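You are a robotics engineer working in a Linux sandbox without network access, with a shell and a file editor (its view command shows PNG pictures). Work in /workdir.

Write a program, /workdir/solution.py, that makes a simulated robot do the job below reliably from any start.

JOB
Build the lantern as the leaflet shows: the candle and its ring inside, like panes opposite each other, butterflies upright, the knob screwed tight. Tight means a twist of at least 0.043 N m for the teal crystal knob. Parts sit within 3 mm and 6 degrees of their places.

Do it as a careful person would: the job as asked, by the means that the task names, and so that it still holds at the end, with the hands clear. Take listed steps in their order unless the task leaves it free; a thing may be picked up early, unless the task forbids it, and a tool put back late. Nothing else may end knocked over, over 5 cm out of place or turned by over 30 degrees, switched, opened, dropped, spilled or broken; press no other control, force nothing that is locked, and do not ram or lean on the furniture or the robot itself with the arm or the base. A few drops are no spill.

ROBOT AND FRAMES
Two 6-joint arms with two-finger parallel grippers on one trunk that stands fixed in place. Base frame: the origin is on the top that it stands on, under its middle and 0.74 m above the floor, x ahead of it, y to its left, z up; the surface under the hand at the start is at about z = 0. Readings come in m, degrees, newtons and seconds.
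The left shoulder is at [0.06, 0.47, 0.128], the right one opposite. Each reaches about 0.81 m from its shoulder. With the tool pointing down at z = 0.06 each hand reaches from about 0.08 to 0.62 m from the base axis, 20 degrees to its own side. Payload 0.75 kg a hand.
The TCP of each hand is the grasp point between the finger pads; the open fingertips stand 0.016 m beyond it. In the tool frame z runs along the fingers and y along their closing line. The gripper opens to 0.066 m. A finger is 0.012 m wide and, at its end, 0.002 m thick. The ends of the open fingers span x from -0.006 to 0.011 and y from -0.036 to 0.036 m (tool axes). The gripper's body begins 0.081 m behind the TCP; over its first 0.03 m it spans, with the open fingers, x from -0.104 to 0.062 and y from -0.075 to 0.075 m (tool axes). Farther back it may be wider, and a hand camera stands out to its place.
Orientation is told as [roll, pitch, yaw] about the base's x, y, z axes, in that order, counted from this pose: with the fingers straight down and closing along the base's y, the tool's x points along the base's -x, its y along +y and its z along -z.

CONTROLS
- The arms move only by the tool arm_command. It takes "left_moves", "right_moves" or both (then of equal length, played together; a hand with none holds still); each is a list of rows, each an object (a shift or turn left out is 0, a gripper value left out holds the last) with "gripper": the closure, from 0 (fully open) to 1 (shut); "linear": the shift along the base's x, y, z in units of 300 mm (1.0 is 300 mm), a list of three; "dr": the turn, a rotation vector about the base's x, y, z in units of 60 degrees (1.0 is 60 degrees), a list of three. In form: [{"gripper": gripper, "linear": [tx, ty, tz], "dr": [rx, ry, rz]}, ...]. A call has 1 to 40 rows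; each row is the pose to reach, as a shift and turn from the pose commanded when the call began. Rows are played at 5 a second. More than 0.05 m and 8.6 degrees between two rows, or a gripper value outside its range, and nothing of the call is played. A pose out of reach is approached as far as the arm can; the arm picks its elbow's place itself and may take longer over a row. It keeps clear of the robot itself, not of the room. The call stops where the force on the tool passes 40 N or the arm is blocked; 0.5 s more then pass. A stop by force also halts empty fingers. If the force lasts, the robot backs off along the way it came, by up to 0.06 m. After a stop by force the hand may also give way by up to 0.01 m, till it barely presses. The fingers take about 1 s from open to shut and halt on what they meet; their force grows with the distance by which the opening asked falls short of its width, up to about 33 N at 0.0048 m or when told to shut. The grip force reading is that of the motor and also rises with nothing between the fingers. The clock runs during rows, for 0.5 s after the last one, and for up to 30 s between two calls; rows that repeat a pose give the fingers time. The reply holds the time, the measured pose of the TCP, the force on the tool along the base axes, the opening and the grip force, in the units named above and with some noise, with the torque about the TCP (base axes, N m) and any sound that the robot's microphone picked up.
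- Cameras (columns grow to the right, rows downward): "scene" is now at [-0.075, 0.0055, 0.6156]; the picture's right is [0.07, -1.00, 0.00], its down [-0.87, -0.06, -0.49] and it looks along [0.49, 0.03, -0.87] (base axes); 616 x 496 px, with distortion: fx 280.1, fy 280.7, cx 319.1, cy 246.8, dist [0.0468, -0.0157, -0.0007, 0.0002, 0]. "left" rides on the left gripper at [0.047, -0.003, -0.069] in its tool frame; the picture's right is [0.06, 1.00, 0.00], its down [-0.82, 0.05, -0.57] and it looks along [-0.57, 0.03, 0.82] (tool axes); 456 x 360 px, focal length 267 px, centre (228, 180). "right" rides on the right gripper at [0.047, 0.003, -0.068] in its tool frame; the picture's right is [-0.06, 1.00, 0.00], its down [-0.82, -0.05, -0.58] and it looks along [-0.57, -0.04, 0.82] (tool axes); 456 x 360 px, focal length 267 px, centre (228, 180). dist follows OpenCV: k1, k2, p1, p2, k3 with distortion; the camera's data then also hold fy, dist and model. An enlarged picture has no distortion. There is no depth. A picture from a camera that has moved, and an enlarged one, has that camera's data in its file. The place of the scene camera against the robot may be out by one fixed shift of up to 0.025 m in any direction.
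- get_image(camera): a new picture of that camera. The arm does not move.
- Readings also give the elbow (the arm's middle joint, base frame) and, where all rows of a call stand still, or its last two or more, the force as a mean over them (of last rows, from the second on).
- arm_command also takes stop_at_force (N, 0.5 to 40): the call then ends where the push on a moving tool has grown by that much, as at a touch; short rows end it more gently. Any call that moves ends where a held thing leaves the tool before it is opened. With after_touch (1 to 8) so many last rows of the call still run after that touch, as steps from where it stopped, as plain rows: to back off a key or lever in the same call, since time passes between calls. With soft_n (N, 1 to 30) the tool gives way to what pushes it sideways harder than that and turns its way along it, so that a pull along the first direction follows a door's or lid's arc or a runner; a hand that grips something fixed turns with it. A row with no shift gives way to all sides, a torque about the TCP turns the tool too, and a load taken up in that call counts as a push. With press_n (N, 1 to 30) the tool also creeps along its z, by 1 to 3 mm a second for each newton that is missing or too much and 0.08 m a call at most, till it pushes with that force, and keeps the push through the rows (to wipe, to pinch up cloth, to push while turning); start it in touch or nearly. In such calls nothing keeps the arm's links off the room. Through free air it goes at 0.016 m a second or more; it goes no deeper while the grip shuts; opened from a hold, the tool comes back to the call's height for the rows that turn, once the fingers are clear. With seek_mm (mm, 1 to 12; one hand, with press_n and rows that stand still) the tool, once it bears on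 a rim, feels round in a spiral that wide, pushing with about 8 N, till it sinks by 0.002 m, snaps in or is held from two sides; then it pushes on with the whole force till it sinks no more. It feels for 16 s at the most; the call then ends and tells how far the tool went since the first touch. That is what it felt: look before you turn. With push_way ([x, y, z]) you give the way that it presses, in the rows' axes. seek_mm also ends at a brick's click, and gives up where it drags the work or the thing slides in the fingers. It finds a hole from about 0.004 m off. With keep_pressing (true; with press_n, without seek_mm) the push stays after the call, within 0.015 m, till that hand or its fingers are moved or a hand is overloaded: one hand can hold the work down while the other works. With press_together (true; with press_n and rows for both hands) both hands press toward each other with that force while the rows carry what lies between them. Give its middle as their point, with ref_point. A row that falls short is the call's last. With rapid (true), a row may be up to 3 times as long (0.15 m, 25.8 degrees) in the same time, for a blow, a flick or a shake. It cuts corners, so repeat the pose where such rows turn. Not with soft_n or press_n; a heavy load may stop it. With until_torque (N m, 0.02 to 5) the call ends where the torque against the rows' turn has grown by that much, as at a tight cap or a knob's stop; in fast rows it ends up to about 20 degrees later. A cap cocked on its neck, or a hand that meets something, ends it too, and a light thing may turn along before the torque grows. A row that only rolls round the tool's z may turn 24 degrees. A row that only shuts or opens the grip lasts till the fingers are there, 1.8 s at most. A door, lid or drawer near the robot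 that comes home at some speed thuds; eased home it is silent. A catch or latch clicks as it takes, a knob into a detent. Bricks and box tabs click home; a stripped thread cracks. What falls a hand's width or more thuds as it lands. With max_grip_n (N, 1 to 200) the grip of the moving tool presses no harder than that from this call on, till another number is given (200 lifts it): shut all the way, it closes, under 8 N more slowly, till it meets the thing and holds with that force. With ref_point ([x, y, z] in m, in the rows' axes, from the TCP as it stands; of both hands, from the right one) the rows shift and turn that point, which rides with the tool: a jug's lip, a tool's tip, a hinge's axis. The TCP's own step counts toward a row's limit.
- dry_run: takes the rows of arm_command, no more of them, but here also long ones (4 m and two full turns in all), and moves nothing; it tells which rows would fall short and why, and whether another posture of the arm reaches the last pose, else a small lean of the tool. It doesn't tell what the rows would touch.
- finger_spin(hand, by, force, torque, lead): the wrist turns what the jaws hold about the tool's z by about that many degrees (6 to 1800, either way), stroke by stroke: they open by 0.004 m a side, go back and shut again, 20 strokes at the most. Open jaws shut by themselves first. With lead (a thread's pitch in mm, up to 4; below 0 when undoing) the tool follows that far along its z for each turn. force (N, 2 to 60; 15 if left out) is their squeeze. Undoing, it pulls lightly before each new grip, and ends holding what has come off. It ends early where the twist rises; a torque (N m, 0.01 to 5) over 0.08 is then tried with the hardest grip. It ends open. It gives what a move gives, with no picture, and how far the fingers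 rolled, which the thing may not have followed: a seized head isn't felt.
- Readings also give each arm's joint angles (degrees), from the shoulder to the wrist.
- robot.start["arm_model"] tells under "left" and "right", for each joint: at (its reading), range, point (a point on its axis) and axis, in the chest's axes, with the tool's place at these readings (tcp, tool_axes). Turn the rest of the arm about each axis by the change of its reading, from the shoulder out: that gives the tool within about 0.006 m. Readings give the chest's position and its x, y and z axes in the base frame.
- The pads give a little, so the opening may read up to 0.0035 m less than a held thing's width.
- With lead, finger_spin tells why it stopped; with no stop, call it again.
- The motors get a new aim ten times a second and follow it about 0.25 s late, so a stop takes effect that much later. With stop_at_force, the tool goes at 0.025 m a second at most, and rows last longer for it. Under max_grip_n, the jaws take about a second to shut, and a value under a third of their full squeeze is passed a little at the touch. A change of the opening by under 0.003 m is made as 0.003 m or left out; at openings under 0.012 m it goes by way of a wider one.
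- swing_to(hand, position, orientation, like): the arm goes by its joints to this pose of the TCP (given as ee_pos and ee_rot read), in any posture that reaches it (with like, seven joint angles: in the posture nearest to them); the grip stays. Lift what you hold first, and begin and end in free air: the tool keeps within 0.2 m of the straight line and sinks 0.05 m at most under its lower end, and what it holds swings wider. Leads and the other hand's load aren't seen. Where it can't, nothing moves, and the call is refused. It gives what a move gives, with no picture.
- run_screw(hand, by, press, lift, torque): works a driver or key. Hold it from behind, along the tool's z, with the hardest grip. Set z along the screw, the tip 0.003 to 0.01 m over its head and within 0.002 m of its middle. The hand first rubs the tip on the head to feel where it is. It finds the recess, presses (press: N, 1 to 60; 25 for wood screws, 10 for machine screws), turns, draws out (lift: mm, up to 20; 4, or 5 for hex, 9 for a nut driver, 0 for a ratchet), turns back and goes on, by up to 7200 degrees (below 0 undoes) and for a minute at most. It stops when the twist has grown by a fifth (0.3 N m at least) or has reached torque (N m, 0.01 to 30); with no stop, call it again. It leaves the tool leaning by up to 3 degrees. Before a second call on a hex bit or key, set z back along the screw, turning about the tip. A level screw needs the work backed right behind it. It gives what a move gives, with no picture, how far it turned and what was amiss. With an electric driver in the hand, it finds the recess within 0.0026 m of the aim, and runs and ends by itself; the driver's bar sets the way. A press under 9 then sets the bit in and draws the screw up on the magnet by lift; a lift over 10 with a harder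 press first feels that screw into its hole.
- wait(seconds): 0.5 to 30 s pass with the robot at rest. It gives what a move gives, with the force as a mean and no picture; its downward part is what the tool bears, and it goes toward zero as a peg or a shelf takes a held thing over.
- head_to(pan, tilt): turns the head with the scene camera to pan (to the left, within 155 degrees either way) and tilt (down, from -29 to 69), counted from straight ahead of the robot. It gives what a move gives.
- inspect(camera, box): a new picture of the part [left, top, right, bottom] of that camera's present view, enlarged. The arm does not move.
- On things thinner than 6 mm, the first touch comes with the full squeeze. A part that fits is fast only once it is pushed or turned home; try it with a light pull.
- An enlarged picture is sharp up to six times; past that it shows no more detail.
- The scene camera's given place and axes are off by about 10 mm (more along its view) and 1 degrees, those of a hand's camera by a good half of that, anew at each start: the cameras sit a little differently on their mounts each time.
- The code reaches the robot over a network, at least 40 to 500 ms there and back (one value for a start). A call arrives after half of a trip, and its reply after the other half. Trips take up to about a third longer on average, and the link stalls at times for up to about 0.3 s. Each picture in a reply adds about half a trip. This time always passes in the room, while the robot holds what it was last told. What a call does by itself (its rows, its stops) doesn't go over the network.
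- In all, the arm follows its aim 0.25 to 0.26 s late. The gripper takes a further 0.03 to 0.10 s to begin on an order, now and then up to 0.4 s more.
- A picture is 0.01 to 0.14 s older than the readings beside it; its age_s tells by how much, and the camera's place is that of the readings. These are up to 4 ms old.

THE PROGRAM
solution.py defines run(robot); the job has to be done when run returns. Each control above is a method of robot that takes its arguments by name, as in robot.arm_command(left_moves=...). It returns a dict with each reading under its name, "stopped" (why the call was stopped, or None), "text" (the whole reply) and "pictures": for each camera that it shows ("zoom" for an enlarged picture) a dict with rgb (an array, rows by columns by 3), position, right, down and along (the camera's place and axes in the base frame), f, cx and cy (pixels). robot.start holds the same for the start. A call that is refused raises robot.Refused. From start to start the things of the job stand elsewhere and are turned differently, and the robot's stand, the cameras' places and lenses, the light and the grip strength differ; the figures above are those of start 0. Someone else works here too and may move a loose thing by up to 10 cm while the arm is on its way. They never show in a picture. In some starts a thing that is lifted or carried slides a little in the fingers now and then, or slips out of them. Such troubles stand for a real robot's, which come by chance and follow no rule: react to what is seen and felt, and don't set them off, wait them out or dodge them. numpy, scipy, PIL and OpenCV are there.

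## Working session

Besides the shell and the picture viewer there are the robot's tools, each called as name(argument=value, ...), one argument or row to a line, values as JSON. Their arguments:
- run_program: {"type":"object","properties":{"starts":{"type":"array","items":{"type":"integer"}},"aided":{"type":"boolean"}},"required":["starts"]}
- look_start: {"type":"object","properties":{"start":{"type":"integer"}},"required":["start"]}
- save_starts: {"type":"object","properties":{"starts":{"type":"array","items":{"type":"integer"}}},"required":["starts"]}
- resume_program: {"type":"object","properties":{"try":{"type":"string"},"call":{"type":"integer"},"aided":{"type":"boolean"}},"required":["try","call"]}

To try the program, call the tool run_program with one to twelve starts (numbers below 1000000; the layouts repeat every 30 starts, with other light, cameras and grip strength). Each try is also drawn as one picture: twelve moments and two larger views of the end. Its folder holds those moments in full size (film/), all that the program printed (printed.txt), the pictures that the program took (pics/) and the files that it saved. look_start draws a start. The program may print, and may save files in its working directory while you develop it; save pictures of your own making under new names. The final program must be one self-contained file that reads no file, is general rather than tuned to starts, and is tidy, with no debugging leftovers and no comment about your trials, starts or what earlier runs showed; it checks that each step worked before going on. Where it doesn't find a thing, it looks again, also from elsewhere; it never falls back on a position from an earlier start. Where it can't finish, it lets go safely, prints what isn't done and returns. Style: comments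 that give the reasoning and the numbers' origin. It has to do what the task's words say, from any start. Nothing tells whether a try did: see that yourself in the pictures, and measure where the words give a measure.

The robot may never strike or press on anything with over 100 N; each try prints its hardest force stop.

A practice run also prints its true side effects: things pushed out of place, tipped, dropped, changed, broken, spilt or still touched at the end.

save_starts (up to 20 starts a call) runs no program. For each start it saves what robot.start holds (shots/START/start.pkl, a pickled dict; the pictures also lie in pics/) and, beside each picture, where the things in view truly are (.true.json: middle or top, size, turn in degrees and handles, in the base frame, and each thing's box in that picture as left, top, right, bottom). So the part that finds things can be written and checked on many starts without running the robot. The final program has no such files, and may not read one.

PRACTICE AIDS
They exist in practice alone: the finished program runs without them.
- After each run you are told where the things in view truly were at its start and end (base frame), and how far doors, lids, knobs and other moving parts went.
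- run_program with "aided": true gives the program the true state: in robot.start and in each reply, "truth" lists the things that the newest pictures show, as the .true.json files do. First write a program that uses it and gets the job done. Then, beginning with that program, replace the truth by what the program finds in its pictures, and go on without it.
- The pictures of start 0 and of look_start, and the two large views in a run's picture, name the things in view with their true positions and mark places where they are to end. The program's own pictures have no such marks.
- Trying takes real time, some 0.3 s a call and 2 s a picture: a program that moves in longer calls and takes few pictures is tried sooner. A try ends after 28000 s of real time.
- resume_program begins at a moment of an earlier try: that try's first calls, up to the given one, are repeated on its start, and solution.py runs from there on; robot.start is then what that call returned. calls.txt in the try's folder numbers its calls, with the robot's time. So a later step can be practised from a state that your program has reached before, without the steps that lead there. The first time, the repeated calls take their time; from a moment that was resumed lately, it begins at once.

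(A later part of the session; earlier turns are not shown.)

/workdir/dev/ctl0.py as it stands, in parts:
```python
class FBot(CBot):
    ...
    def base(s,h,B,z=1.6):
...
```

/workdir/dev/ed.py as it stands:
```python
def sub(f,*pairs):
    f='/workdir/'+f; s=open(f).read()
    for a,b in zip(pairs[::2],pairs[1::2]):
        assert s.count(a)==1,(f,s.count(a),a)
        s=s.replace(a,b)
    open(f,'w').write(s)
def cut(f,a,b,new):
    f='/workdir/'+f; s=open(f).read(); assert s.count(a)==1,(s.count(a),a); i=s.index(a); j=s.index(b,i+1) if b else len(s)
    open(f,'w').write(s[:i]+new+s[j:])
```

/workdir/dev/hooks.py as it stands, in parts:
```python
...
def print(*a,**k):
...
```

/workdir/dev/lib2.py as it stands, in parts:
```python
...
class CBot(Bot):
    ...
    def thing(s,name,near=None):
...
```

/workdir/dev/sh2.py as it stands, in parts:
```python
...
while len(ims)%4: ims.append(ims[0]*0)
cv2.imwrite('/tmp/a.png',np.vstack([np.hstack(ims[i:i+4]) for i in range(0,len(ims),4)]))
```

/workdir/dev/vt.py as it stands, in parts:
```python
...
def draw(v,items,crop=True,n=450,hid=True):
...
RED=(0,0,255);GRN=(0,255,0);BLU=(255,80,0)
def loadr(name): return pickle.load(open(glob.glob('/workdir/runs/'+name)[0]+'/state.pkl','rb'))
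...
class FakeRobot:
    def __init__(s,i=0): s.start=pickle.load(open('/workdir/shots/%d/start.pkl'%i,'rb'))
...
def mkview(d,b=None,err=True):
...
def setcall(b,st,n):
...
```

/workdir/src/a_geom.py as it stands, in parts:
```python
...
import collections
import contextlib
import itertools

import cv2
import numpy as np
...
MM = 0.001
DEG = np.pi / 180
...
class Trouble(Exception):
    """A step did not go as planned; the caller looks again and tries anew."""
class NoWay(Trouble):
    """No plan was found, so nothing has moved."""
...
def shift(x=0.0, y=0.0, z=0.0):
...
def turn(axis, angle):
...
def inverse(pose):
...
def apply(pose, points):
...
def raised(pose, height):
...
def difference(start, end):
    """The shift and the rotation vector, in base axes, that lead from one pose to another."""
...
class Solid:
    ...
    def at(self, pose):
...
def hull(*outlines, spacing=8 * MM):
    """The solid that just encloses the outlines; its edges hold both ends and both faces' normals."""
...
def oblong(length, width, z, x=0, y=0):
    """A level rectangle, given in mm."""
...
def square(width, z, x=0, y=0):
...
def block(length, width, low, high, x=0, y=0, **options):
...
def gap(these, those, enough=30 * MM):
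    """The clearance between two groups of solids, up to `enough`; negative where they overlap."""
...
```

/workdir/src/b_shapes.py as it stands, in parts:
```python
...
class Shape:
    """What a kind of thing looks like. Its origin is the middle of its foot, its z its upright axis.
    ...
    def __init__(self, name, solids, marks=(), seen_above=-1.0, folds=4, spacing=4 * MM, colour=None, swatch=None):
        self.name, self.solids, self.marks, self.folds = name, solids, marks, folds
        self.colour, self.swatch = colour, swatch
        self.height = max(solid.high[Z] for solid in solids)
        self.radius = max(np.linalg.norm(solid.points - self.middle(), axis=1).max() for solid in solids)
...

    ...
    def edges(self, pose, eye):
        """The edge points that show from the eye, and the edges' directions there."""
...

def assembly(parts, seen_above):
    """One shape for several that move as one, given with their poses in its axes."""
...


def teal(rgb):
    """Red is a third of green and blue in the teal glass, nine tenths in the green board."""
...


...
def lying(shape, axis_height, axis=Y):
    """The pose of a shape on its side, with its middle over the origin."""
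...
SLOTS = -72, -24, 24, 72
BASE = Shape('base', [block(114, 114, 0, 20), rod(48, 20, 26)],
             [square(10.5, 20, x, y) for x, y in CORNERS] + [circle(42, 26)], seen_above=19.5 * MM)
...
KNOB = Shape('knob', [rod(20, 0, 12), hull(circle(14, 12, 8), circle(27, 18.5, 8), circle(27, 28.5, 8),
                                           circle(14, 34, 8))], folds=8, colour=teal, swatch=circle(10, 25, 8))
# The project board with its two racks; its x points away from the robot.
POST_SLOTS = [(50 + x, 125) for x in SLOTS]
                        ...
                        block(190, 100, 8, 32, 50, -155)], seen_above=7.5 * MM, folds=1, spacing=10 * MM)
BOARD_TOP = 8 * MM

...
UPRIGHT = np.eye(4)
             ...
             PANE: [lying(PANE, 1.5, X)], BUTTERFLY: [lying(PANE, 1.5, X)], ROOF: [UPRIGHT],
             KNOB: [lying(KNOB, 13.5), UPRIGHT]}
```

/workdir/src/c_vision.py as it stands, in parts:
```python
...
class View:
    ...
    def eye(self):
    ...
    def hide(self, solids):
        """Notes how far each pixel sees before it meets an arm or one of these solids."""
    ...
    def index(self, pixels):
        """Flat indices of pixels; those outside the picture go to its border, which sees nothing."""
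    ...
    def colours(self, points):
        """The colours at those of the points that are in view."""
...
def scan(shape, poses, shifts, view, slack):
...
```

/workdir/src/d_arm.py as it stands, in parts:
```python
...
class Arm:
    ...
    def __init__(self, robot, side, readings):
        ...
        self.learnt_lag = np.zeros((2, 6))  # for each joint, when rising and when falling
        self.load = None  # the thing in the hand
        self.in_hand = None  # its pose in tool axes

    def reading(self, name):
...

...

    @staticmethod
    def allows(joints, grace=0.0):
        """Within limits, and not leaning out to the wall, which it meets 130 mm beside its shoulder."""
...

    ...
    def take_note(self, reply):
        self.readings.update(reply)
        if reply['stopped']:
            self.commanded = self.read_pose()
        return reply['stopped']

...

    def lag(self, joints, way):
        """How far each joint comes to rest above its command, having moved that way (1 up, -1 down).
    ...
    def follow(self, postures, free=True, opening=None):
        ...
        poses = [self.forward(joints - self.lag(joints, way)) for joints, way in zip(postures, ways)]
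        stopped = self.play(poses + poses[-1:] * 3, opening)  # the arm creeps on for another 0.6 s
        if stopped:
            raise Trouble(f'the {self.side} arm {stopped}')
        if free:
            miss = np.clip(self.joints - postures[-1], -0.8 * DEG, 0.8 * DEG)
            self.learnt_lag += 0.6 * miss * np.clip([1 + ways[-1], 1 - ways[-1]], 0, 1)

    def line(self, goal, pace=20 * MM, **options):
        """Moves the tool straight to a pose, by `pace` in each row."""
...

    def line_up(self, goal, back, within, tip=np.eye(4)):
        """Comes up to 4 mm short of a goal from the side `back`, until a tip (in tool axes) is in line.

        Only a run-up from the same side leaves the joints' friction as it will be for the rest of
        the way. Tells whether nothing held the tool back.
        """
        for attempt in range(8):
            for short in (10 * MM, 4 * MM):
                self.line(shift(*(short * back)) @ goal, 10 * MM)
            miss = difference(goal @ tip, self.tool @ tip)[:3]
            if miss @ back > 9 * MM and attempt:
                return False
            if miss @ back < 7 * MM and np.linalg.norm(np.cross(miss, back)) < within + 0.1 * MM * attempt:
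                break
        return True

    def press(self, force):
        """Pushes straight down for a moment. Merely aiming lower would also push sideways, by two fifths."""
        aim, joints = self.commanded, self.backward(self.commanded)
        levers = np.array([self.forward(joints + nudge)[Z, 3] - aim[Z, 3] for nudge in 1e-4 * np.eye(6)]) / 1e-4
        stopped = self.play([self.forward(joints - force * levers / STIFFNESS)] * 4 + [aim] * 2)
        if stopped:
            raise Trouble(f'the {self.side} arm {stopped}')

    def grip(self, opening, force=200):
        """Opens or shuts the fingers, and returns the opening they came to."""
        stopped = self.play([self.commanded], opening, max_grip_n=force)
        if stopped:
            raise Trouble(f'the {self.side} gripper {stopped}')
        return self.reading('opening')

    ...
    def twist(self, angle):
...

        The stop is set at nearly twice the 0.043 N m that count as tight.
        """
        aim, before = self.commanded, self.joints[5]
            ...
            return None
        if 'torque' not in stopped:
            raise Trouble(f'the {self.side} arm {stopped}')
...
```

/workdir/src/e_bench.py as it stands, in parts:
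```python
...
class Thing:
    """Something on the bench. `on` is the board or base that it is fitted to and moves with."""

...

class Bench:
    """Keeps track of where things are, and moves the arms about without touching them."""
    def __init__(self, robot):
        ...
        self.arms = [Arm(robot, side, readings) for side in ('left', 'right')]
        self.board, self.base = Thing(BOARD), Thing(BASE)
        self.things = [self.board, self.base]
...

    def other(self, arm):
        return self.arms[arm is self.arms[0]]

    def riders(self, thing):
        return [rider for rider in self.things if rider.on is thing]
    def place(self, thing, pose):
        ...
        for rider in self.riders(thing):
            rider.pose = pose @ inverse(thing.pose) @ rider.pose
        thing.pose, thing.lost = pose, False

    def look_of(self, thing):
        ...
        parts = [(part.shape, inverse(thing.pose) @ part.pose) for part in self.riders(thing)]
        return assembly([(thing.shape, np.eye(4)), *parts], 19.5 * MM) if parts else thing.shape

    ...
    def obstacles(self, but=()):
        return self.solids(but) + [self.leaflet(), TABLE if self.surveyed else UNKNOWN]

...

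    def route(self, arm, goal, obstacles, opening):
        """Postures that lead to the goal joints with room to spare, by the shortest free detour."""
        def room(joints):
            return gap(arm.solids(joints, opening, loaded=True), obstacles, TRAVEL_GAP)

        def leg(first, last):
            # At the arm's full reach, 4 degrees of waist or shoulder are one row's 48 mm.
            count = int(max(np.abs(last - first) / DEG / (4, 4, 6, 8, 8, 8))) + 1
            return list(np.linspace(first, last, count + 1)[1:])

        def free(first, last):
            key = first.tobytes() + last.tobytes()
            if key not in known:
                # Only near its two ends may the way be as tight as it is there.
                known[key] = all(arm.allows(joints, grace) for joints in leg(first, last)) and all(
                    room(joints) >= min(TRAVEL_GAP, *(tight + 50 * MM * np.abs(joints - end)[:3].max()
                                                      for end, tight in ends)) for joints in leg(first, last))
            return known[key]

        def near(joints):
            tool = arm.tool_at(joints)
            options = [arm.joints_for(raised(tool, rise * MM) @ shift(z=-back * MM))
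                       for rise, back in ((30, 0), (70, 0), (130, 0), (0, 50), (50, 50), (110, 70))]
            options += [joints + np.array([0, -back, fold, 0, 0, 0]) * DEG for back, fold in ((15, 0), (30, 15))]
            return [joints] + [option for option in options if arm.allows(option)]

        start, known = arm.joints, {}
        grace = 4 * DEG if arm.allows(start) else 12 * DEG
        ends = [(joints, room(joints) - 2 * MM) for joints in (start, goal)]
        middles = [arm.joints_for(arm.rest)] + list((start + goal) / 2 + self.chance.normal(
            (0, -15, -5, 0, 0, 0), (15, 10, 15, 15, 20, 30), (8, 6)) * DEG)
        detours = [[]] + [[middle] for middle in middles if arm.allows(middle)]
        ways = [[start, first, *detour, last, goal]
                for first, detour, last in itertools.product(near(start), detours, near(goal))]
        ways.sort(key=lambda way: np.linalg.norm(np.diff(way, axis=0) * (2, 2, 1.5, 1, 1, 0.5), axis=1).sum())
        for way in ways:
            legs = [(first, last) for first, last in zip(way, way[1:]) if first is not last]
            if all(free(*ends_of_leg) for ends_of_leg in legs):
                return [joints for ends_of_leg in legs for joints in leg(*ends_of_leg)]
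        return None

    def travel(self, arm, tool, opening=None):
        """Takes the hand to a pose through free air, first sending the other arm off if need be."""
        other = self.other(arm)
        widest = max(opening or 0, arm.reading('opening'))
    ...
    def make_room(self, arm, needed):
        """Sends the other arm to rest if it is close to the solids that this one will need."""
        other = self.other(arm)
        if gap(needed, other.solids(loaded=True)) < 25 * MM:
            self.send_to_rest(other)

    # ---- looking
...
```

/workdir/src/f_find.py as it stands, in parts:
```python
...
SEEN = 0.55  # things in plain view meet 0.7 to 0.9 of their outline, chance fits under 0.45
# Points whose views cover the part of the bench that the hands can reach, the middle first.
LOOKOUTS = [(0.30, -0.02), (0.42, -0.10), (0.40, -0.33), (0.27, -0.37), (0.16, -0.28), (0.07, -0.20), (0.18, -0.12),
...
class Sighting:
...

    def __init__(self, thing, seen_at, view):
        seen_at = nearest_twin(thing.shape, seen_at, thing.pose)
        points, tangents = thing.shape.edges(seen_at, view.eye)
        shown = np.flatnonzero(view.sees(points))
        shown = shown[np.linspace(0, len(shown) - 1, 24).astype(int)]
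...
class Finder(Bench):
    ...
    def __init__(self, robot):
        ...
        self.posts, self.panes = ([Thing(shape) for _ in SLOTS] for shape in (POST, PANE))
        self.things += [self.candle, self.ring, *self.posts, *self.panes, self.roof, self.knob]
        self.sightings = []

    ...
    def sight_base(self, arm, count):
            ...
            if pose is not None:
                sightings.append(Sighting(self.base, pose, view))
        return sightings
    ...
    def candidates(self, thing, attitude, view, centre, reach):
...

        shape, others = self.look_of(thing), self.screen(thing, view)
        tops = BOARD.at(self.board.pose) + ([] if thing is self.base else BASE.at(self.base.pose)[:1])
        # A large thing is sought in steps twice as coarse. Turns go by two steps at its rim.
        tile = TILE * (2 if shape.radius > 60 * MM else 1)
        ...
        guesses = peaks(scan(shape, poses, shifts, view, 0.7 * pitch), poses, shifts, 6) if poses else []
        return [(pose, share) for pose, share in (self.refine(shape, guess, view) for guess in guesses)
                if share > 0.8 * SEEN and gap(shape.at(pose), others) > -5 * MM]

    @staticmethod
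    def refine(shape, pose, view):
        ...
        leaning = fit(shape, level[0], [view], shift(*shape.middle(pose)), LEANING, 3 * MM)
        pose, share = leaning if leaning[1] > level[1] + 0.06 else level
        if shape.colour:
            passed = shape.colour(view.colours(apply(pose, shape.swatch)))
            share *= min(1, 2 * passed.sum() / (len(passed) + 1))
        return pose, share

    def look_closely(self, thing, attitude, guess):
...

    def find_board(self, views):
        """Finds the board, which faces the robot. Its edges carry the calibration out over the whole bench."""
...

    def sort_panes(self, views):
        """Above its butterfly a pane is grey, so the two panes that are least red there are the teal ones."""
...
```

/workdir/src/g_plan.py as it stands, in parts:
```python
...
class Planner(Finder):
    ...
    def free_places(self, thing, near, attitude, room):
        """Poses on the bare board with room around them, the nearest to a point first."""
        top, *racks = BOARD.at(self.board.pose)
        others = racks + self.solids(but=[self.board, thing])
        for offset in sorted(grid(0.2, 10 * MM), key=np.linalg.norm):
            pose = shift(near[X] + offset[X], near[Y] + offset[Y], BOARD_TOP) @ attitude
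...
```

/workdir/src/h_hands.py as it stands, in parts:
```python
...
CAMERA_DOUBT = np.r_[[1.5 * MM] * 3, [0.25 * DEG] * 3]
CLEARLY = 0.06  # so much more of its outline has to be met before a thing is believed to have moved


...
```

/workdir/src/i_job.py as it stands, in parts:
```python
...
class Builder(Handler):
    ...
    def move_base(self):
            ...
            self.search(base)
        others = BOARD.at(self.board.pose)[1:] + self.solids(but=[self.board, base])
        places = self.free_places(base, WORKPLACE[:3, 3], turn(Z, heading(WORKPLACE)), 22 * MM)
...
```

```bash
cd /workdir && cat > /tmp/ed1.py <<'E'
exec(open('/workdir/dev/ed.py').read())
import re,glob
sub('src/a_geom.py','import contextlib\n','import contextlib\nimport functools\nimport heapq\n')
# ---- shapes
sub('src/b_shapes.py',"        self.colour, self.swatch = colour, swatch\n","        self.seen_above, self.spacing, self.colour, self.swatch = seen_above, spacing, colour, swatch\n")
cut('src/b_shapes.py','def assembly(','def teal(','''def assembly(carrier, parts):
    """One shape for a carrier and the parts on it, which are given with their poses in its axes."""
    solids = [hull(apply(pose, solid.corners)) for shape, pose in parts for solid in shape.solids]
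    marks = [apply(pose, mark) for shape, pose in parts for mark in shape.marks]
    return Shape(carrier.name, [*carrier.solids, *solids], [*carrier.marks, *marks], carrier.seen_above, 1,
                 carrier.spacing)


''')
cut('src/b_shapes.py','# The project board with its two racks','BOARD_TOP =','''POST_RACK = Shape('post rack', [block(190, 50, 0, 22)], [square(11, 22, x) for x in SLOTS], 21.5 * MM, folds=2)
PANE_RACK = Shape('pane rack', [block(190, 100, 0, 24)], [oblong(4, 80, 24, x) for x in SLOTS], 23.5 * MM, folds=2)
BOARD = Shape('board', [block(320, 640, 0, 8, spacing=20 * MM)], seen_above=7.5 * MM, folds=1, spacing=10 * MM)
''')
sub('src/b_shapes.py',"KNOB: [lying(KNOB, 13.5), UPRIGHT]}","KNOB: [lying(KNOB, 13.5), UPRIGHT], POST_RACK: [UPRIGHT], PANE_RACK: [UPRIGHT]}")
# ---- arm
sub('src/d_arm.py',"        self.load = None  # the thing","        self.other = None  # the other arm\n        self.load = None  # the thing",
"""        if reply['stopped']:
            self.commanded = self.read_pose()
""","""        if reply['stopped']:  # from then on both arms hold the poses that they have got to
            for arm in (self, self.other):
                arm.commanded = arm.read_pose()
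""",
"""    def lag(self, joints, way):""","""    def move(self, poses, opening=None, **options):
        stopped = self.play(poses, opening, **options)
        if stopped:
            raise Trouble(f'the {self.side} arm {stopped}')

    def lag(self, joints, way):""",
"""        stopped = self.play(poses + poses[-1:] * 3, opening)  # the arm creeps on for another 0.6 s
        if stopped:
            raise Trouble(f'the {self.side} arm {stopped}')
""","""        self.move(poses + poses[-1:] * 3, opening)  # the arm creeps on for another 0.6 s
""",
"""            self.learnt_lag += 0.6 * miss * np.clip([1 + ways[-1], 1 - ways[-1]], 0, 1)
""","""            self.learnt_lag += 0.6 * miss * np.clip([1 + ways[-1], 1 - ways[-1]], 0, 1)
            self.learnt_lag = np.clip(self.learnt_lag, -1.5 * DEG, 1.5 * DEG)
""",
"""        stopped = self.play([self.forward(joints - force * levers / STIFFNESS)] * 4 + [aim] * 2)
        if stopped:
            raise Trouble(f'the {self.side} arm {stopped}')
""","""        self.move([self.forward(joints - force * levers / STIFFNESS)] * 4 + [aim] * 2)
""",
"""        stopped = self.play([self.commanded], opening, max_grip_n=force)
        if stopped:
            raise Trouble(f'the {self.side} gripper {stopped}')
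""","""        if self.play([self.commanded], opening, max_grip_n=force):
            self.move([self.commanded], opening, max_grip_n=force)  # a stop has halted the fingers too
""",
"""        The stop is set at nearly twice the 0.043 N m that count as tight.
""","""        The stop is set at nearly twice the 0.043 N m that count as tight. At about the same twist
        the pads ride over the knob's corners, which is told as the knob leaving the tool.
""",
"if 'torque' not in stopped:","if 'torque' not in stopped and 'left the tool' not in stopped:")
cut('src/d_arm.py','    def line_up(','    def press(','''    def line_up(self, goal, back, within, tip=np.eye(4)):
        """Comes up to 4 mm short of a goal from the side `back`, until a tip (in tool axes) is in line.

        Only a run-up from the same side leaves the joints' friction as it will be for the rest of
        the way. Tells whether the tool got there; what holds it back must not be learnt as lag.
        """
        learnt, held_back = self.learnt_lag.copy(), 0
        for attempt in range(10):
            for short in (10 * MM, 4 * MM):
                self.line(shift(*(short * back)) @ goal, 10 * MM)
            miss = difference(goal @ tip, self.tool @ tip)[:3]
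            if miss @ back < 7 * MM and np.linalg.norm(np.cross(miss, back)) < within * 1.17 ** attempt:
                return True
            held_back += miss @ back > 9 * MM
            if held_back == 2:
                break
        self.learnt_lag = learnt
        return False

    def nudge(self, way):
        """A short step onward; it leaves the joints' friction as it is, and so keeps the line best."""
        step = self.joints_for(shift(*way) @ self.tool) - self.joints_for(self.tool)
        self.move([self.forward(self.backward(self.commanded) + step)] * 4)

''')
# ---- bench
sub('src/e_bench.py',"""    def other(self, arm):
        return self.arms[arm is self.arms[0]]

""","",
"        self.board, self.base =","        self.arms[1].other, self.arms[0].other = self.arms\n        self.board, self.base =",
"            rider.pose = pose @ inverse(thing.pose) @ rider.pose\n","            self.place(rider, pose @ inverse(thing.pose) @ rider.pose)\n",
"assembly([(thing.shape, np.eye(4)), *parts], 19.5 * MM)","assembly(thing.shape, parts)",
"`on` is the board or base that it is fitted to and moves with","`on` is the board, rack or base that carries it",
"""        if gap(needed, other.solids(loaded=True)) < 25 * MM:
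            self.send_to_rest(other)
""","""        if gap(needed, arm.other.solids(loaded=True)) < 25 * MM:
            with contextlib.suppress(NoWay):
                self.send_to_rest(arm.other)
""",
'''will need."""
        other = self.other(arm)
''','''will need."""
''')
cut('src/e_bench.py','    def route(','    @staticmethod\n    def resting','''    def route(self, arm, goal, obstacles, opening):
        """Postures that lead to the goal joints with room to spare, or None.

        The way may go over stations: first the natural ones, up and back from both its ends, then
        more and more random ones.
        """
        def room(joints):
            return gap(arm.solids(joints, opening, loaded=True), obstacles, TRAVEL_GAP)

        def roomy(joints):
            # Only near its two ends may the way be as tight as it is there.
            needed = min(TRAVEL_GAP, *(tight + 50 * MM * np.abs(joints - end)[:3].max() for end, tight in ends))
            return arm.allows(joints, grace) and room(joints) >= needed

        def leg(first, last):
            # At the arm's full reach, 4 degrees of waist or shoulder are one row's 48 mm.
            count = int(max(np.abs(stations[last] - stations[first]) / DEG / (4, 4, 6, 8, 8, 8))) + 1
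            return np.linspace(stations[first], stations[last], count + 1)[1:]

        stations = [arm.joints, goal]
        grace = 4 * DEG if arm.allows(stations[0]) else 12 * DEG
        ends = [(joints, room(joints) - 2 * MM) for joints in stations]
        free = functools.cache(lambda first, last: all(map(roomy, leg(first, last))))
        options = [arm.joints_for(arm.rest)]
        for joints in stations:
            options += [arm.joints_for(raised(arm.tool_at(joints), rise * MM) @ shift(z=-back * MM))
                        for rise, back in ((30, 0), (70, 0), (130, 0), (0, 50), (50, 50), (110, 70))]
            options += [joints + np.array([0, -back, fold, 0, 0, 0]) * DEG for back, fold in ((15, 0), (30, 15))]
        for count in (10, 40, 120):
            options += list(self.chance.normal(self.chance.choice(stations + options, count), 12 * DEG))
            stations, options = stations + [joints for joints in options if arm.allows(joints) and roomy(joints)], []
            way = shortest_way(np.array(stations) * (2, 2, 1.5, 1, 1, 0.5), free)
            if way:
                return [joints for pair in zip(way, way[1:]) for joints in leg(*pair)]
        return None

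    def travel(self, arm, tool, opening=None):
        """Takes the hand to a pose through free air, first sending the other arm off if need be."""
        other, goal, widest = arm.other, arm.joints_for(tool), max(opening or 0, arm.reading('opening'))
        taken = gap(arm.solids(goal, widest, loaded=True), other.solids(loaded=True)) < 8 * MM
        postures = None if taken else self.route(arm, goal, self.obstacles() + other.solids(loaded=True), widest)
        if postures:
            arm.follow(postures, opening=opening)
        elif tool is not arm.rest and not self.resting(other) and not other.load:
            self.send_to_rest(other)
            self.travel(arm, tool, opening)
        else:
            raise NoWay(f'there is no free way for the {arm.side} arm')

''')
sub('src/e_bench.py','class Bench:','''def shortest_way(places, free):
    """The indices of a way from the first place to the second, or None. A leg is tested only when its turn comes."""
    lengths = np.linalg.norm(places[:, None] - places, axis=2)
    queue, reached = [(0, 0, [0])], set()
    while queue:
        _, length, way = heapq.heappop(queue)
        if way[-1] not in reached and (len(way) == 1 or free(*way[-2:])):
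            if way[-1] == 1:
                return way
            reached.add(way[-1])
            for k, onward in enumerate(length + lengths[way[-1]]):
                heapq.heappush(queue, (onward + lengths[k, 1], onward, way + [k]))
    return None


class Bench:''')
for f in glob.glob('/workdir/src/*.py'):
    s=open(f).read(); open(f,'w').write(s.replace('self.other(arm)','arm.other'))
# ---- find
sub('src/f_find.py',"""    def __init__(self, thing, seen_at, view):
        seen_at = nearest_twin(thing.shape, seen_at, thing.pose)
        points, tangents = thing.shape.edges(seen_at, view.eye)
""","""    def __init__(self, thing, shape, seen_at, view):
        seen_at = nearest_twin(shape, seen_at, thing.pose)
        points, tangents = shape.edges(seen_at, view.eye)
""","Sighting(self.base, pose, view)","Sighting(self.base, BASE, pose, view)",
"""        self.things += [self.candle, self.ring, *self.posts""","""        self.racks = [Thing(POST_RACK), Thing(PANE_RACK)]
        self.things += [self.candle, self.ring, *self.posts""","self.roof, self.knob]\n        self.sightings","self.roof, self.knob, *self.racks]\n        self.sightings",
"""        tops = BOARD.at(self.board.pose) + ([] if thing is self.base else BASE.at(self.base.pose)[:1])
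""","""        tops = [top.shape.at(top.pose)[0] for top in (self.board, self.base, *self.racks) if top is not thing]
""",
"""        return [(pose, share) for pose, share in (self.refine(shape, guess, view) for guess in guesses)
                if share > 0.8 * SEEN and gap(shape.at(pose), others) > -5 * MM]
""","""        fits = [(pose, share * coloured(pose)) for pose, share in (self.refine(shape, guess, view) for guess in guesses)]
        return [(pose, share) for pose, share in fits if share > 0.8 * SEEN and gap(shape.at(pose), others) > -5 * MM]
""",
"""        shape, others = self.look_of(thing), self""","""        def coloured(pose):
            passed = shape.colour(view.colours(apply(pose, shape.swatch))) if shape.colour else np.ones(1)
            return min(1, 2 * passed.sum() / (len(passed) + 1))

        shape, others = self.look_of(thing), self""",
"""        pose, share = leaning if leaning[1] > level[1] + 0.06 else level
        if shape.colour:
            passed = shape.colour(view.colours(apply(pose, shape.swatch)))
            share *= min(1, 2 * passed.sum() / (len(passed) + 1))
        return pose, share
""","""        return leaning if leaning[1] > level[1] + CLEARLY else level
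""",
"# Points whose views cover","CLEARLY = 0.06  # so much more of its outline has to be met before a thing is believed to have moved\n# Points whose views cover")
cut('src/f_find.py','    def find_board(','    def sort_panes(','''    def lay_out(self, board):
        """Notes the racks where the kit has them on its board, with posts and panes 13 and 18 mm deep in them."""
        self.board.pose = board
        for rack, y in zip(self.racks, (125, -155)):
            rack.pose, rack.on = board @ shift(50 * MM, y * MM, BOARD_TOP), self.board
        for rack, parts, floor in zip(self.racks, (self.posts, self.panes), (9, 6)):
            for part, x in zip(parts, SLOTS):
                part.pose, part.on = rack.pose @ shift(x * MM, 0, floor * MM) @ turn(Z, np.pi / 2), rack

    def find_board(self, views):
        """Finds the board, which faces the robot. Its edges carry the calibration out over the whole bench."""
        for view in views:
            view.hide(BASE.at(self.base.pose) + [MAST])
        self.lay_out(NEAREST_BOARD)
        shape, shifts = self.look_of(self.board), grid(TILE, 7 * MM)
        poses = [shift(*(BENCH_MIDDLE + tile)) @ turn(Z, yaw * DEG)
                 for tile in grid(4 * TILE, 2 * TILE) for yaw in np.arange(-15, 16, 1.5)]
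        scores = sum(scan(shape, poses, shifts, view, 5 * MM) for view in views[::2])
        pose, _ = best_of(fit(shape, pose, views, shift(*pose[:3, 3]), LEVEL * (1, 1, 0, 0, 0, 1), 5 * MM)
                          for pose in peaks(scores, poses, shifts, 4))
        self.place(self.board, pose)
        sightings = list(self.sightings)
        for view in views:
            view.hide(self.solids(but=[self.board, *self.racks]))
            seen_at, share = fit(shape, pose, [view], shift(*view.eye), np.r_[[3 * MM] * 3, [0.5 * DEG] * 3], 4 * MM)
            if share > SEEN:
                sightings.append(Sighting(self.board, shape, seen_at, view))
        if len(sightings) < len(self.sightings) + len(views) / 2:
            raise Trouble('the sightings of the board do not agree')
        self.adjust(sightings)
        self.lay_out(self.board.pose)
        for view in views:
            view.camera = view.arm.camera_on(view.arm.tool_at(view.joints))

''')
sub('src/g_plan.py',"""        top, *racks = BOARD.at(self.board.pose)
        others = racks + self.solids(but=[self.board, thing])
""","""        top, others = BOARD.at(self.board.pose)[0], self.solids(but=[self.board, thing])
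""")
sub('src/h_hands.py',"CLEARLY = 0.06  # so much more of its outline has to be met before a thing is believed to have moved\n","")
sub('src/i_job.py',"BOARD.at(self.board.pose)[1:] + self.solids","self.solids")
E
cp -r src bak/c5a; python3 /tmp/ed1.py && cat >> dev/vt.py <<'E'
_mkb=mkbench
def mkbench(d,cls=None):
    b=_mkb(d,cls)
    if len(d['things'])<len(b.things) and b.board.pose is not None:
        for rack,y,parts in zip(b.racks,(125,-155),(b.posts,b.panes)):
            rack.pose,rack.on,rack.lost=b.board.pose@shift(.05,y*MM,.008),b.board,False
            for p in parts:
                if p.on is b.board: p.on=rack
    return b
E
python3 /tmp/r1.py
```

```text
[-98.3  -16.71 125.05  55.88  42.28 -86.52] [ 68.76  27.02  47.92  -1.7  105.1  -36.39] True
65 9 0.012140647249836795
29 0.1484088897705078
34 0.02861166000366211
None 0.10894203186035156
None 0.1078486442565918
```

```bash
cd /workdir && cat > /tmp/ed2.py <<'E'
exec(open('/workdir/dev/ed.py').read())
sub('src/e_bench.py',"""        for count in (10, 40, 120):
            options += list(self.chance.normal(self.chance.choice(stations + options, count), 12 * DEG))
""","""        for count in (0, 15, 40, 100):
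            centres = [*self.chance.choice(stations, 2 * count), *stations[:2] * count]
            options += [self.chance.normal(centre, self.chance.uniform(3, 20) * DEG) for centre in centres]
""")
E
python3 /tmp/ed2.py; sed -i 's/ok\[:4\]/ok/' /tmp/r1.py; python3 /tmp/r1.py; W=170 dev/L 031_start12 70 | grep -v confirm | head -24;  W=170 dev/L 031_start9 100 125 | grep -B3 -A2 PRINT
```

```text
[-98.3  -16.71 125.05  55.88  42.28 -86.52] [ 68.76  27.02  47.92  -1.7  105.1  -36.39] True
65 9 0.012140647249836795
34 0.10314679145812988
26 0.10161399841308594
33 0.19361591339111328
29 0.19559955596923828
26 0.3219881057739258
27 0.16511154174804688
26 0.047368764877319336
24 0.08252644538879395
26 0.04672694206237793
73 sort_panes ('(218.9 -22.7 0)', ['b', 'b', 't', 't'])
97 == base right cost 0.09 tilt 12 from (245.2 -45.3 8.0) to (280.0 -30.0 8.0) q [ 58 26 88 12 57 -48]
100 eye_up v40 0.89 0 -0.1 -0.3 | 0 0.1 -0.1 TRUE(1.8 -1.6 0.3) t0
102 line_up True -1.5 -0.3 3.6 | -0.1 0 0.1
105 picked 1.3 -0.3 0.9 | 0.1 -0.4 -0.1 open 47.2
110 line_up True -0.9 -0.2 0.3 | -0.3 0.2 0
112 lower -3 -1.0 0.2 -0.2 | -0.1 0.3 -0.1
115 eye_up v41 0.87 0.5 -1.8 -0.6 | -0.1 0 -9.3 TRUE(1.5 -1.1 0.6) t0
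115 == candle left cost 0.11 tilt 90 from (46.5 169.3 18.7) to (114.2 25.8 27.0) q [-81 29 84 0 62 -35]
117 eye_up v42 0.83 -0.2 0.4 0.5 | 0 0.2 0.1 TRUE(4.1 1.8 -0.2) t90
121 line_up True 0.1 0 3.3 | -0.2 0 0.1
124 picked 0.5 -1.0 -0.1 | -0.2 0.1 -0.1 open 36.4
125 PRINT Trying again, as there is no free way for the left arm. @ persist/advance/fetch/carry_to/travel/travel
129 line_up True -0.7 0.1 3.5 | 0.3 0 0.1
132 lower -3 0.1 -0.9 0 | -0.2 0.1 0.2
135 eye_up v43 0.84 0.5 -1.7 0.3 | 0 0.2 -0.3 TRUE(3.6 1.4 -0.5) t90
135 == candle left cost 0.32 tilt -90 from (46.8 167.9 19.3) to (114.2 25.8 27.0) q [-81 29 84 0 62 144]
138 eye_up v44 0.88 -0.5 -0.4 -0.2 | 0 -0.1 0.2 TRUE(4.1 1.8 -0.3) t90
140 line_up True -0.7 -0.6 3.8 | 0 -0.1 -0.2
143 picked -1.8 0.9 -0.3 | -0.1 0 -0.1 open 36.2
143 PRINT Trying again, as there is no free way for the left arm. @ persist/advance/fetch/carry_to/travel
147 line_up True 0 0.1 4.5 | -0.1 -0.1 -0.1
150 lower -3 -0.2 -1.5 -0.3 | -0.3 -0.1 0
153 eye_up v45 0.92 0.6 2.3 -0.1 | 0 -0.1 -0.5 TRUE(4.4 1.5 -0.2) t90
105 lower -3 0.5 0.1 -0.5 | 0 -0.1 -0.1
108 eye_up v39 0.81 -0.4 2.2 -0.5 | -0.1 0.1 -8.4 TRUE(-2.6 3.8 0.5) t0
108 == candle left cost 0.20 tilt 24 from (122.3 189.0 8.4) to (279.6 -37.8 27.5) q [-66 27 85 -1 44 0]
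109 PRINT Trying again, as there is no free way for the left arm. @ persist/advance/fetch/pick/pick/reach_for/travel/travel
109 == candle left cost 0.26 tilt 12 from (122.3 189.0 8.4) to (279.6 -37.8 27.5) q [-66 34 70 0 63 0]
111 eye_up v40 0.94 -0.3 -0.2 0.2 | -0.1 -0.2 1.0 TRUE(-3.1 3.0 -0.1) t0
```

```bash
cd /workdir && cat > /tmp/r2.py <<'E'
exec(open('/workdir/dev/vt.py').read())
def why(b,a,q,op):
    S=a.solids(q,op,loaded=True)
    names=[('mast',[MAST]),('feet',FEET),('leaflet',[b.leaflet()]),('other',a.other.solids())]+[(t.name,t.shape.at(t.pose)) for t in b.things if not t.lost and t is not a.load]
    return [(n,round(gap(S,o)*1e3)) for n,o in names if gap(S,o)<.025]
def tr(b,a,tool,op):
    q=a.joints_for(tool); print(a.joints/DEG,why(b,a,a.joints,op),'->',q/DEG,why(b,a,q,op))
    t0=time.time(); r=b.route(a,q,b.obstacles()+a.other.solids(loaded=True),op); print(r and len(r),time.time()-t0)
st=loadr('031_start12'); b=mkbench(st['views'][42]); L,R=b.arms
t0=time.time(); p=b.relay(b.candle,b.base.pose@SEATS[0][1]); print(time.time()-t0,p.tilt,p.target[:3,3],p.cost)
setcall(b,st,125); L.load=b.candle; L.in_hand=inverse(p.grasp)
tr(b,L,raised(p.target,LIFT)@p.grasp,.038)
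st=loadr('031_start9'); b=mkbench(st['views'][39]); L,R=b.arms; setcall(b,st,109)
p=b.plans(b.candle,b.candle.pose,b.base.pose@SEATS[0][1])[0]; print(p.tilt)
tr(b,L,p.source@p.grasp@shift(z=-STAND_OFF),.066)
E
python3 /tmp/r2.py
```

```text
21.149320602416992 90 [0.11 0.03 0.03] 0.10539821605345753
[-99.83  -1.72 125.68  -0.41  53.3   84.59] [('board', 9)] -> [-81.07  27.14  81.89  -0.65  68.17 -35.24] [('mast', 12), ('board', 15), ('post', 15)]
23 0.33571553230285645
24
[-54.29 -21.54 114.62  -9.47  86.98  80.35] [] -> [-95.36 -14.3  139.04  29.95  49.27 -87.36] [('candle', 14)]
24 0.11373591423034668
```

```bash
cd /workdir && cat > /tmp/r3.py <<'E'
exec(open('/workdir/dev/vt.py').read())
ims=[]
for run in ['031_start0','031_start20']:
    st=loadr(run); last=None
    for i,d in enumerate(st['views']):
        if 'reach_for' not in d['tag']: continue
        b=mkbench(d); v=mkview(d,b); a=v.arm
        th=min(b.things[1:],key=lambda t:np.linalg.norm(t.middle-a.tool[:3,3]))
        if th.on not in b.racks or b.things.index(th)==last: continue
        last=b.things.index(th); r=th.on
        v.hide(b.solids(but=[r]))
        p,s=fit(r.shape,r.pose,[v],shift(*r.middle),LEVEL,4*MM)
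        ims.append(draw(v,[(r.shape,p,RED)],crop=False,n=380)[40:-40])
while len(ims)%4: ims.append(ims[0]*0)
cv2.imwrite('/tmp/a.png',np.vstack([np.hstack(ims[i:i+4]) for i in range(0,len(ims),4)]))
E
python3 /tmp/r3.py
```

```text
(no output)
```

View /tmp/a.png

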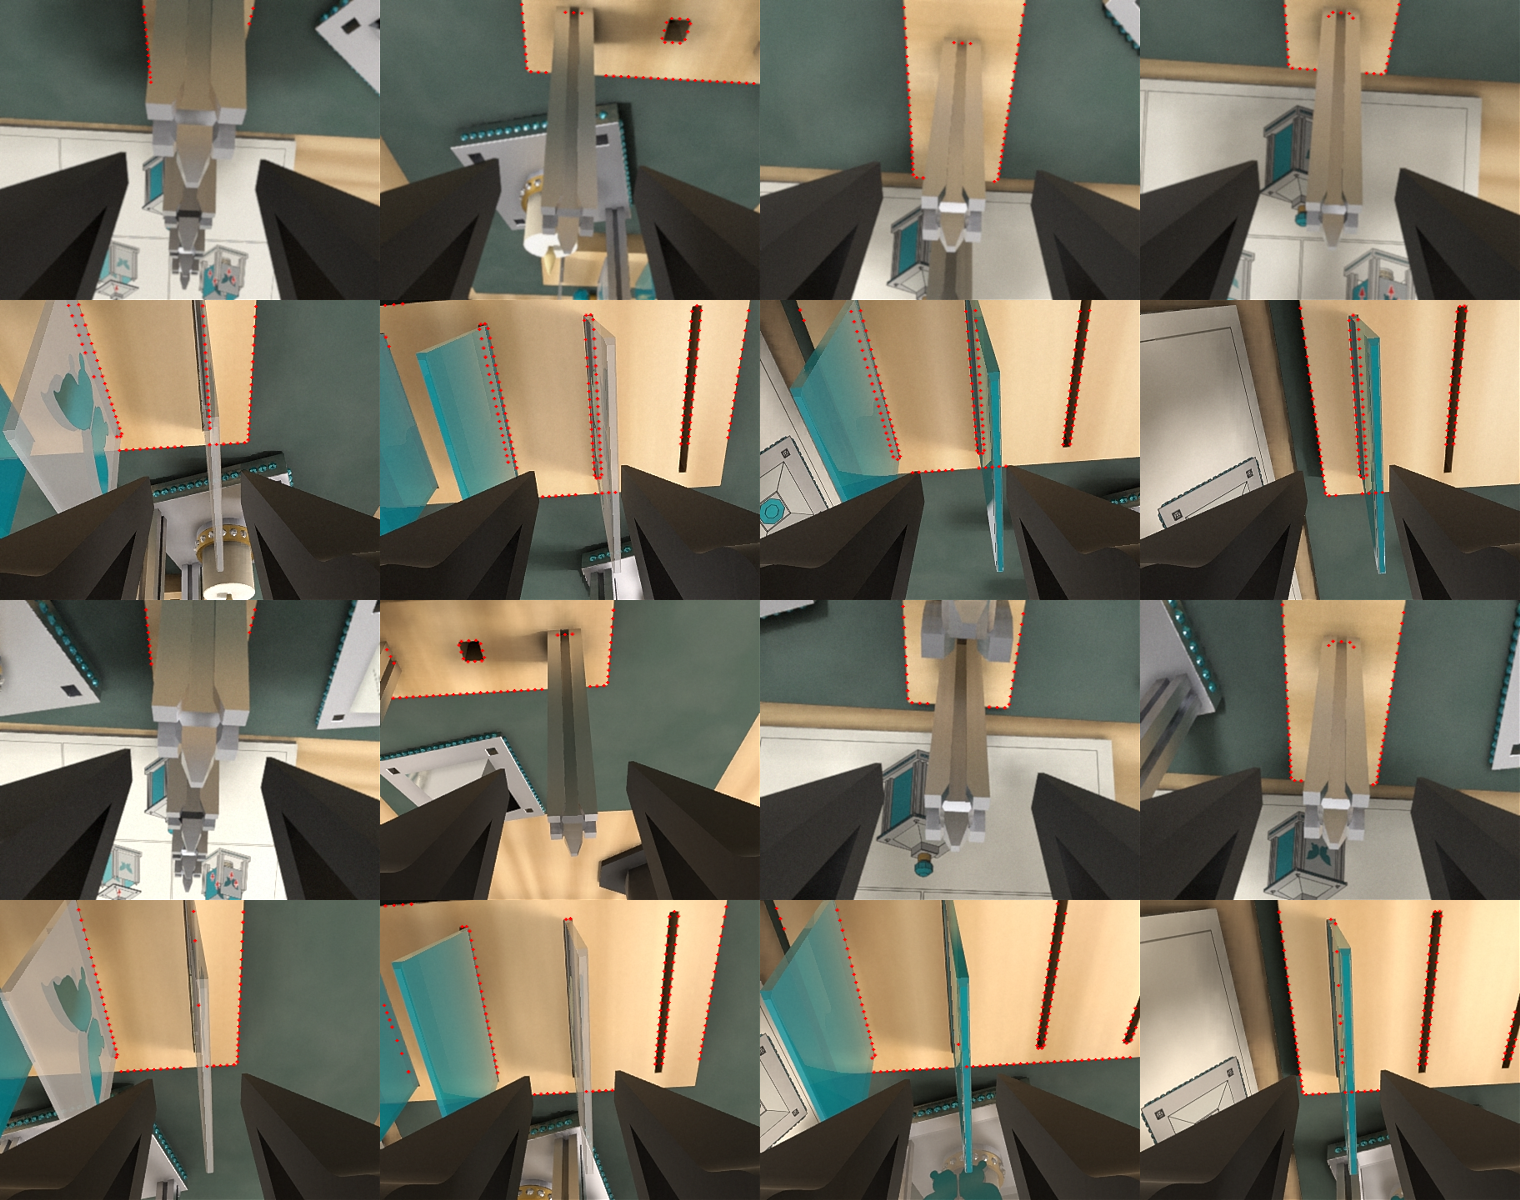

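```bash
cd /workdir && cat > /tmp/r3.py <<'E'
exec(open('/workdir/dev/vt.py').read())
def eye(b,v,shape,pose,pivot):
    middle=shift(*pivot)
    poses = [middle @ turn(Z, yaw * DEG) @ inverse(middle) @ pose for yaw in (0, -3, 3, -6, 6,-9,9)]
    shifts = grid(12 * MM, 1.5 * MM)
    f=lambda g: fit(shape,g,[v],middle,LEVEL,3*MM)
    moved = best_of(f(guess) for guess in peaks(scan(shape, poses, shifts, v, 1 * MM), poses, shifts, 2))
    unmoved = f(pose)
    return moved if moved[1] > unmoved[1] + CLEARLY else unmoved
for run in ['031_start9','031_start20','031_start13','031_start26']:
    st=loadr(run); last=None; print(run)
    for i,d in enumerate(st['views']):
        if 'reach_for' not in d['tag']: continue
        b=mkbench(d); v=mkview(d,b); a=v.arm
        th=min(b.things[1:],key=lambda t:np.linalg.norm(t.middle-apply(a.tool,(0,0,.06))))
        if th.on not in b.racks or b.things.index(th)==last: continue
        last=b.things.index(th); r=th.on
        keep=[(t,t.pose,t.on) for t in b.posts+b.panes if t.on not in b.racks]
        b.lay_out(b.board.pose)
        for t,p,o in keep: t.pose,t.on=p,o
        T=[t for t in d['truth'] if t['name']==r.name]
        out=[]
        for shape,but in ((r.shape,[r]),(b.look_of(r),[r]+b.riders(r))):
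            v.hide(b.solids(but=but))
            p,s=eye(b,v,shape,r.pose,th.middle)
            if T:
                tp=shift(*T[0]['centre'][:2],.008)@turn(Z,(T[0]['yaw']+90)*DEG); tp=nearest_twin(r.shape,tp,p)
                loc=inverse(r.pose)@th.pose; e=difference(tp@loc,p@loc)
                out.append('%.2f %5.1f %5.1f %5.1f'%(s,e[0]/MM,e[1]/MM,e[5]/DEG))
        print(i,r.name[:4],' | '.join(out))
E
python3 /tmp/r3.py
```

```text
031_start9
54 post 0.85   3.5  -3.8  -0.2 | 0.87   3.5  -3.9  -0.2
59 post 0.79   2.6  -3.7  -0.1 | 0.89   2.6  -3.6  -0.1
64 post 0.90   2.4  -3.9   0.2 | 0.89   2.8  -3.9   0.3
69 post 0.86   3.1  -3.1  -0.2 | 0.84   3.4  -3.0  -0.1
75 pane 0.84   1.5  -3.4  -0.2 | 0.59   0.3  -3.1  -0.7
83 pane 0.37   2.2 -45.0   0.1 | 0.49   1.9 -35.8  -2.0
031_start20
50 post 0.62  -5.1   3.1  -0.1 | 0.78  -4.9   2.8   0.6
55 post 0.84  -4.9   3.0   0.5 | 0.90  -4.7   3.0   0.7
60 post 0.78  -5.0   4.1   0.7 | 0.82  -4.9   4.2   0.7
65 post 0.83  -5.2   3.4   0.8 | 0.83  -5.2   3.4   0.7
70 pane 0.88  -2.0   2.7   0.8 | 0.69  -2.1   3.0   0.6
76 pane 0.90  -2.3   2.4   0.7 | 0.86  -2.2   2.5   1.0
83 pane 0.92  -1.4   3.6   1.0 | 0.78  -1.4   4.1   1.0
90 pane 0.87  -1.4   3.9   1.0 | 0.79  -1.4   3.9   1.0
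031_start13
50 post 0.88  -0.4   4.2   0.1 | 0.84  -0.6   4.2   0.1
55 post 0.87   0.2   4.9   0.6 | 0.86  -2.0   4.9   0.7
60 post 0.81   1.2   4.1  -0.4 | 0.84  -1.4   4.0  -0.2
65 post 0.68   0.7   3.9  -0.1 | 0.88   0.7   3.6  -0.3
70 pane 0.85  -0.2   3.9   0.3 | 0.63  -0.4   2.9   1.7
76 pane 0.93   0.4   4.2   0.2 | 0.72   0.8   4.8   1.1
83 pane 0.82   0.3   3.8   0.1 | 0.92   0.4   3.4   0.0
91 pane 0.90   0.1   3.4  -0.2 | 0.93   0.1   3.4  -0.2
031_start26
50 post 0.73  -3.2  -0.3   0.1 | 0.62  -3.1  -0.2   0.0
55 post 0.79   1.9  -0.2   0.4 | 0.86  -3.3  -0.1   0.2
60 post 0.84  -3.5  -0.6   0.3 | 0.88  -3.3  -0.4   0.1
65 post 0.81  -3.1  -0.7   0.1 | 0.87  -3.1  -0.8  -0.0
70 pane 0.84  -3.3  -0.1   0.0 | 0.76  -3.6  -0.2   0.1
76 pane 0.90  -3.6  -0.4  -0.2 | 0.86  -3.7  -0.8   0.2
85 pane 0.87  -4.0  -0.8  -0.1 | 0.81  -4.0  -0.3   0.1
92 pane 0.87  -3.6  -1.5  -0.2 | 0.73  -3.8  -1.5   0.4
```

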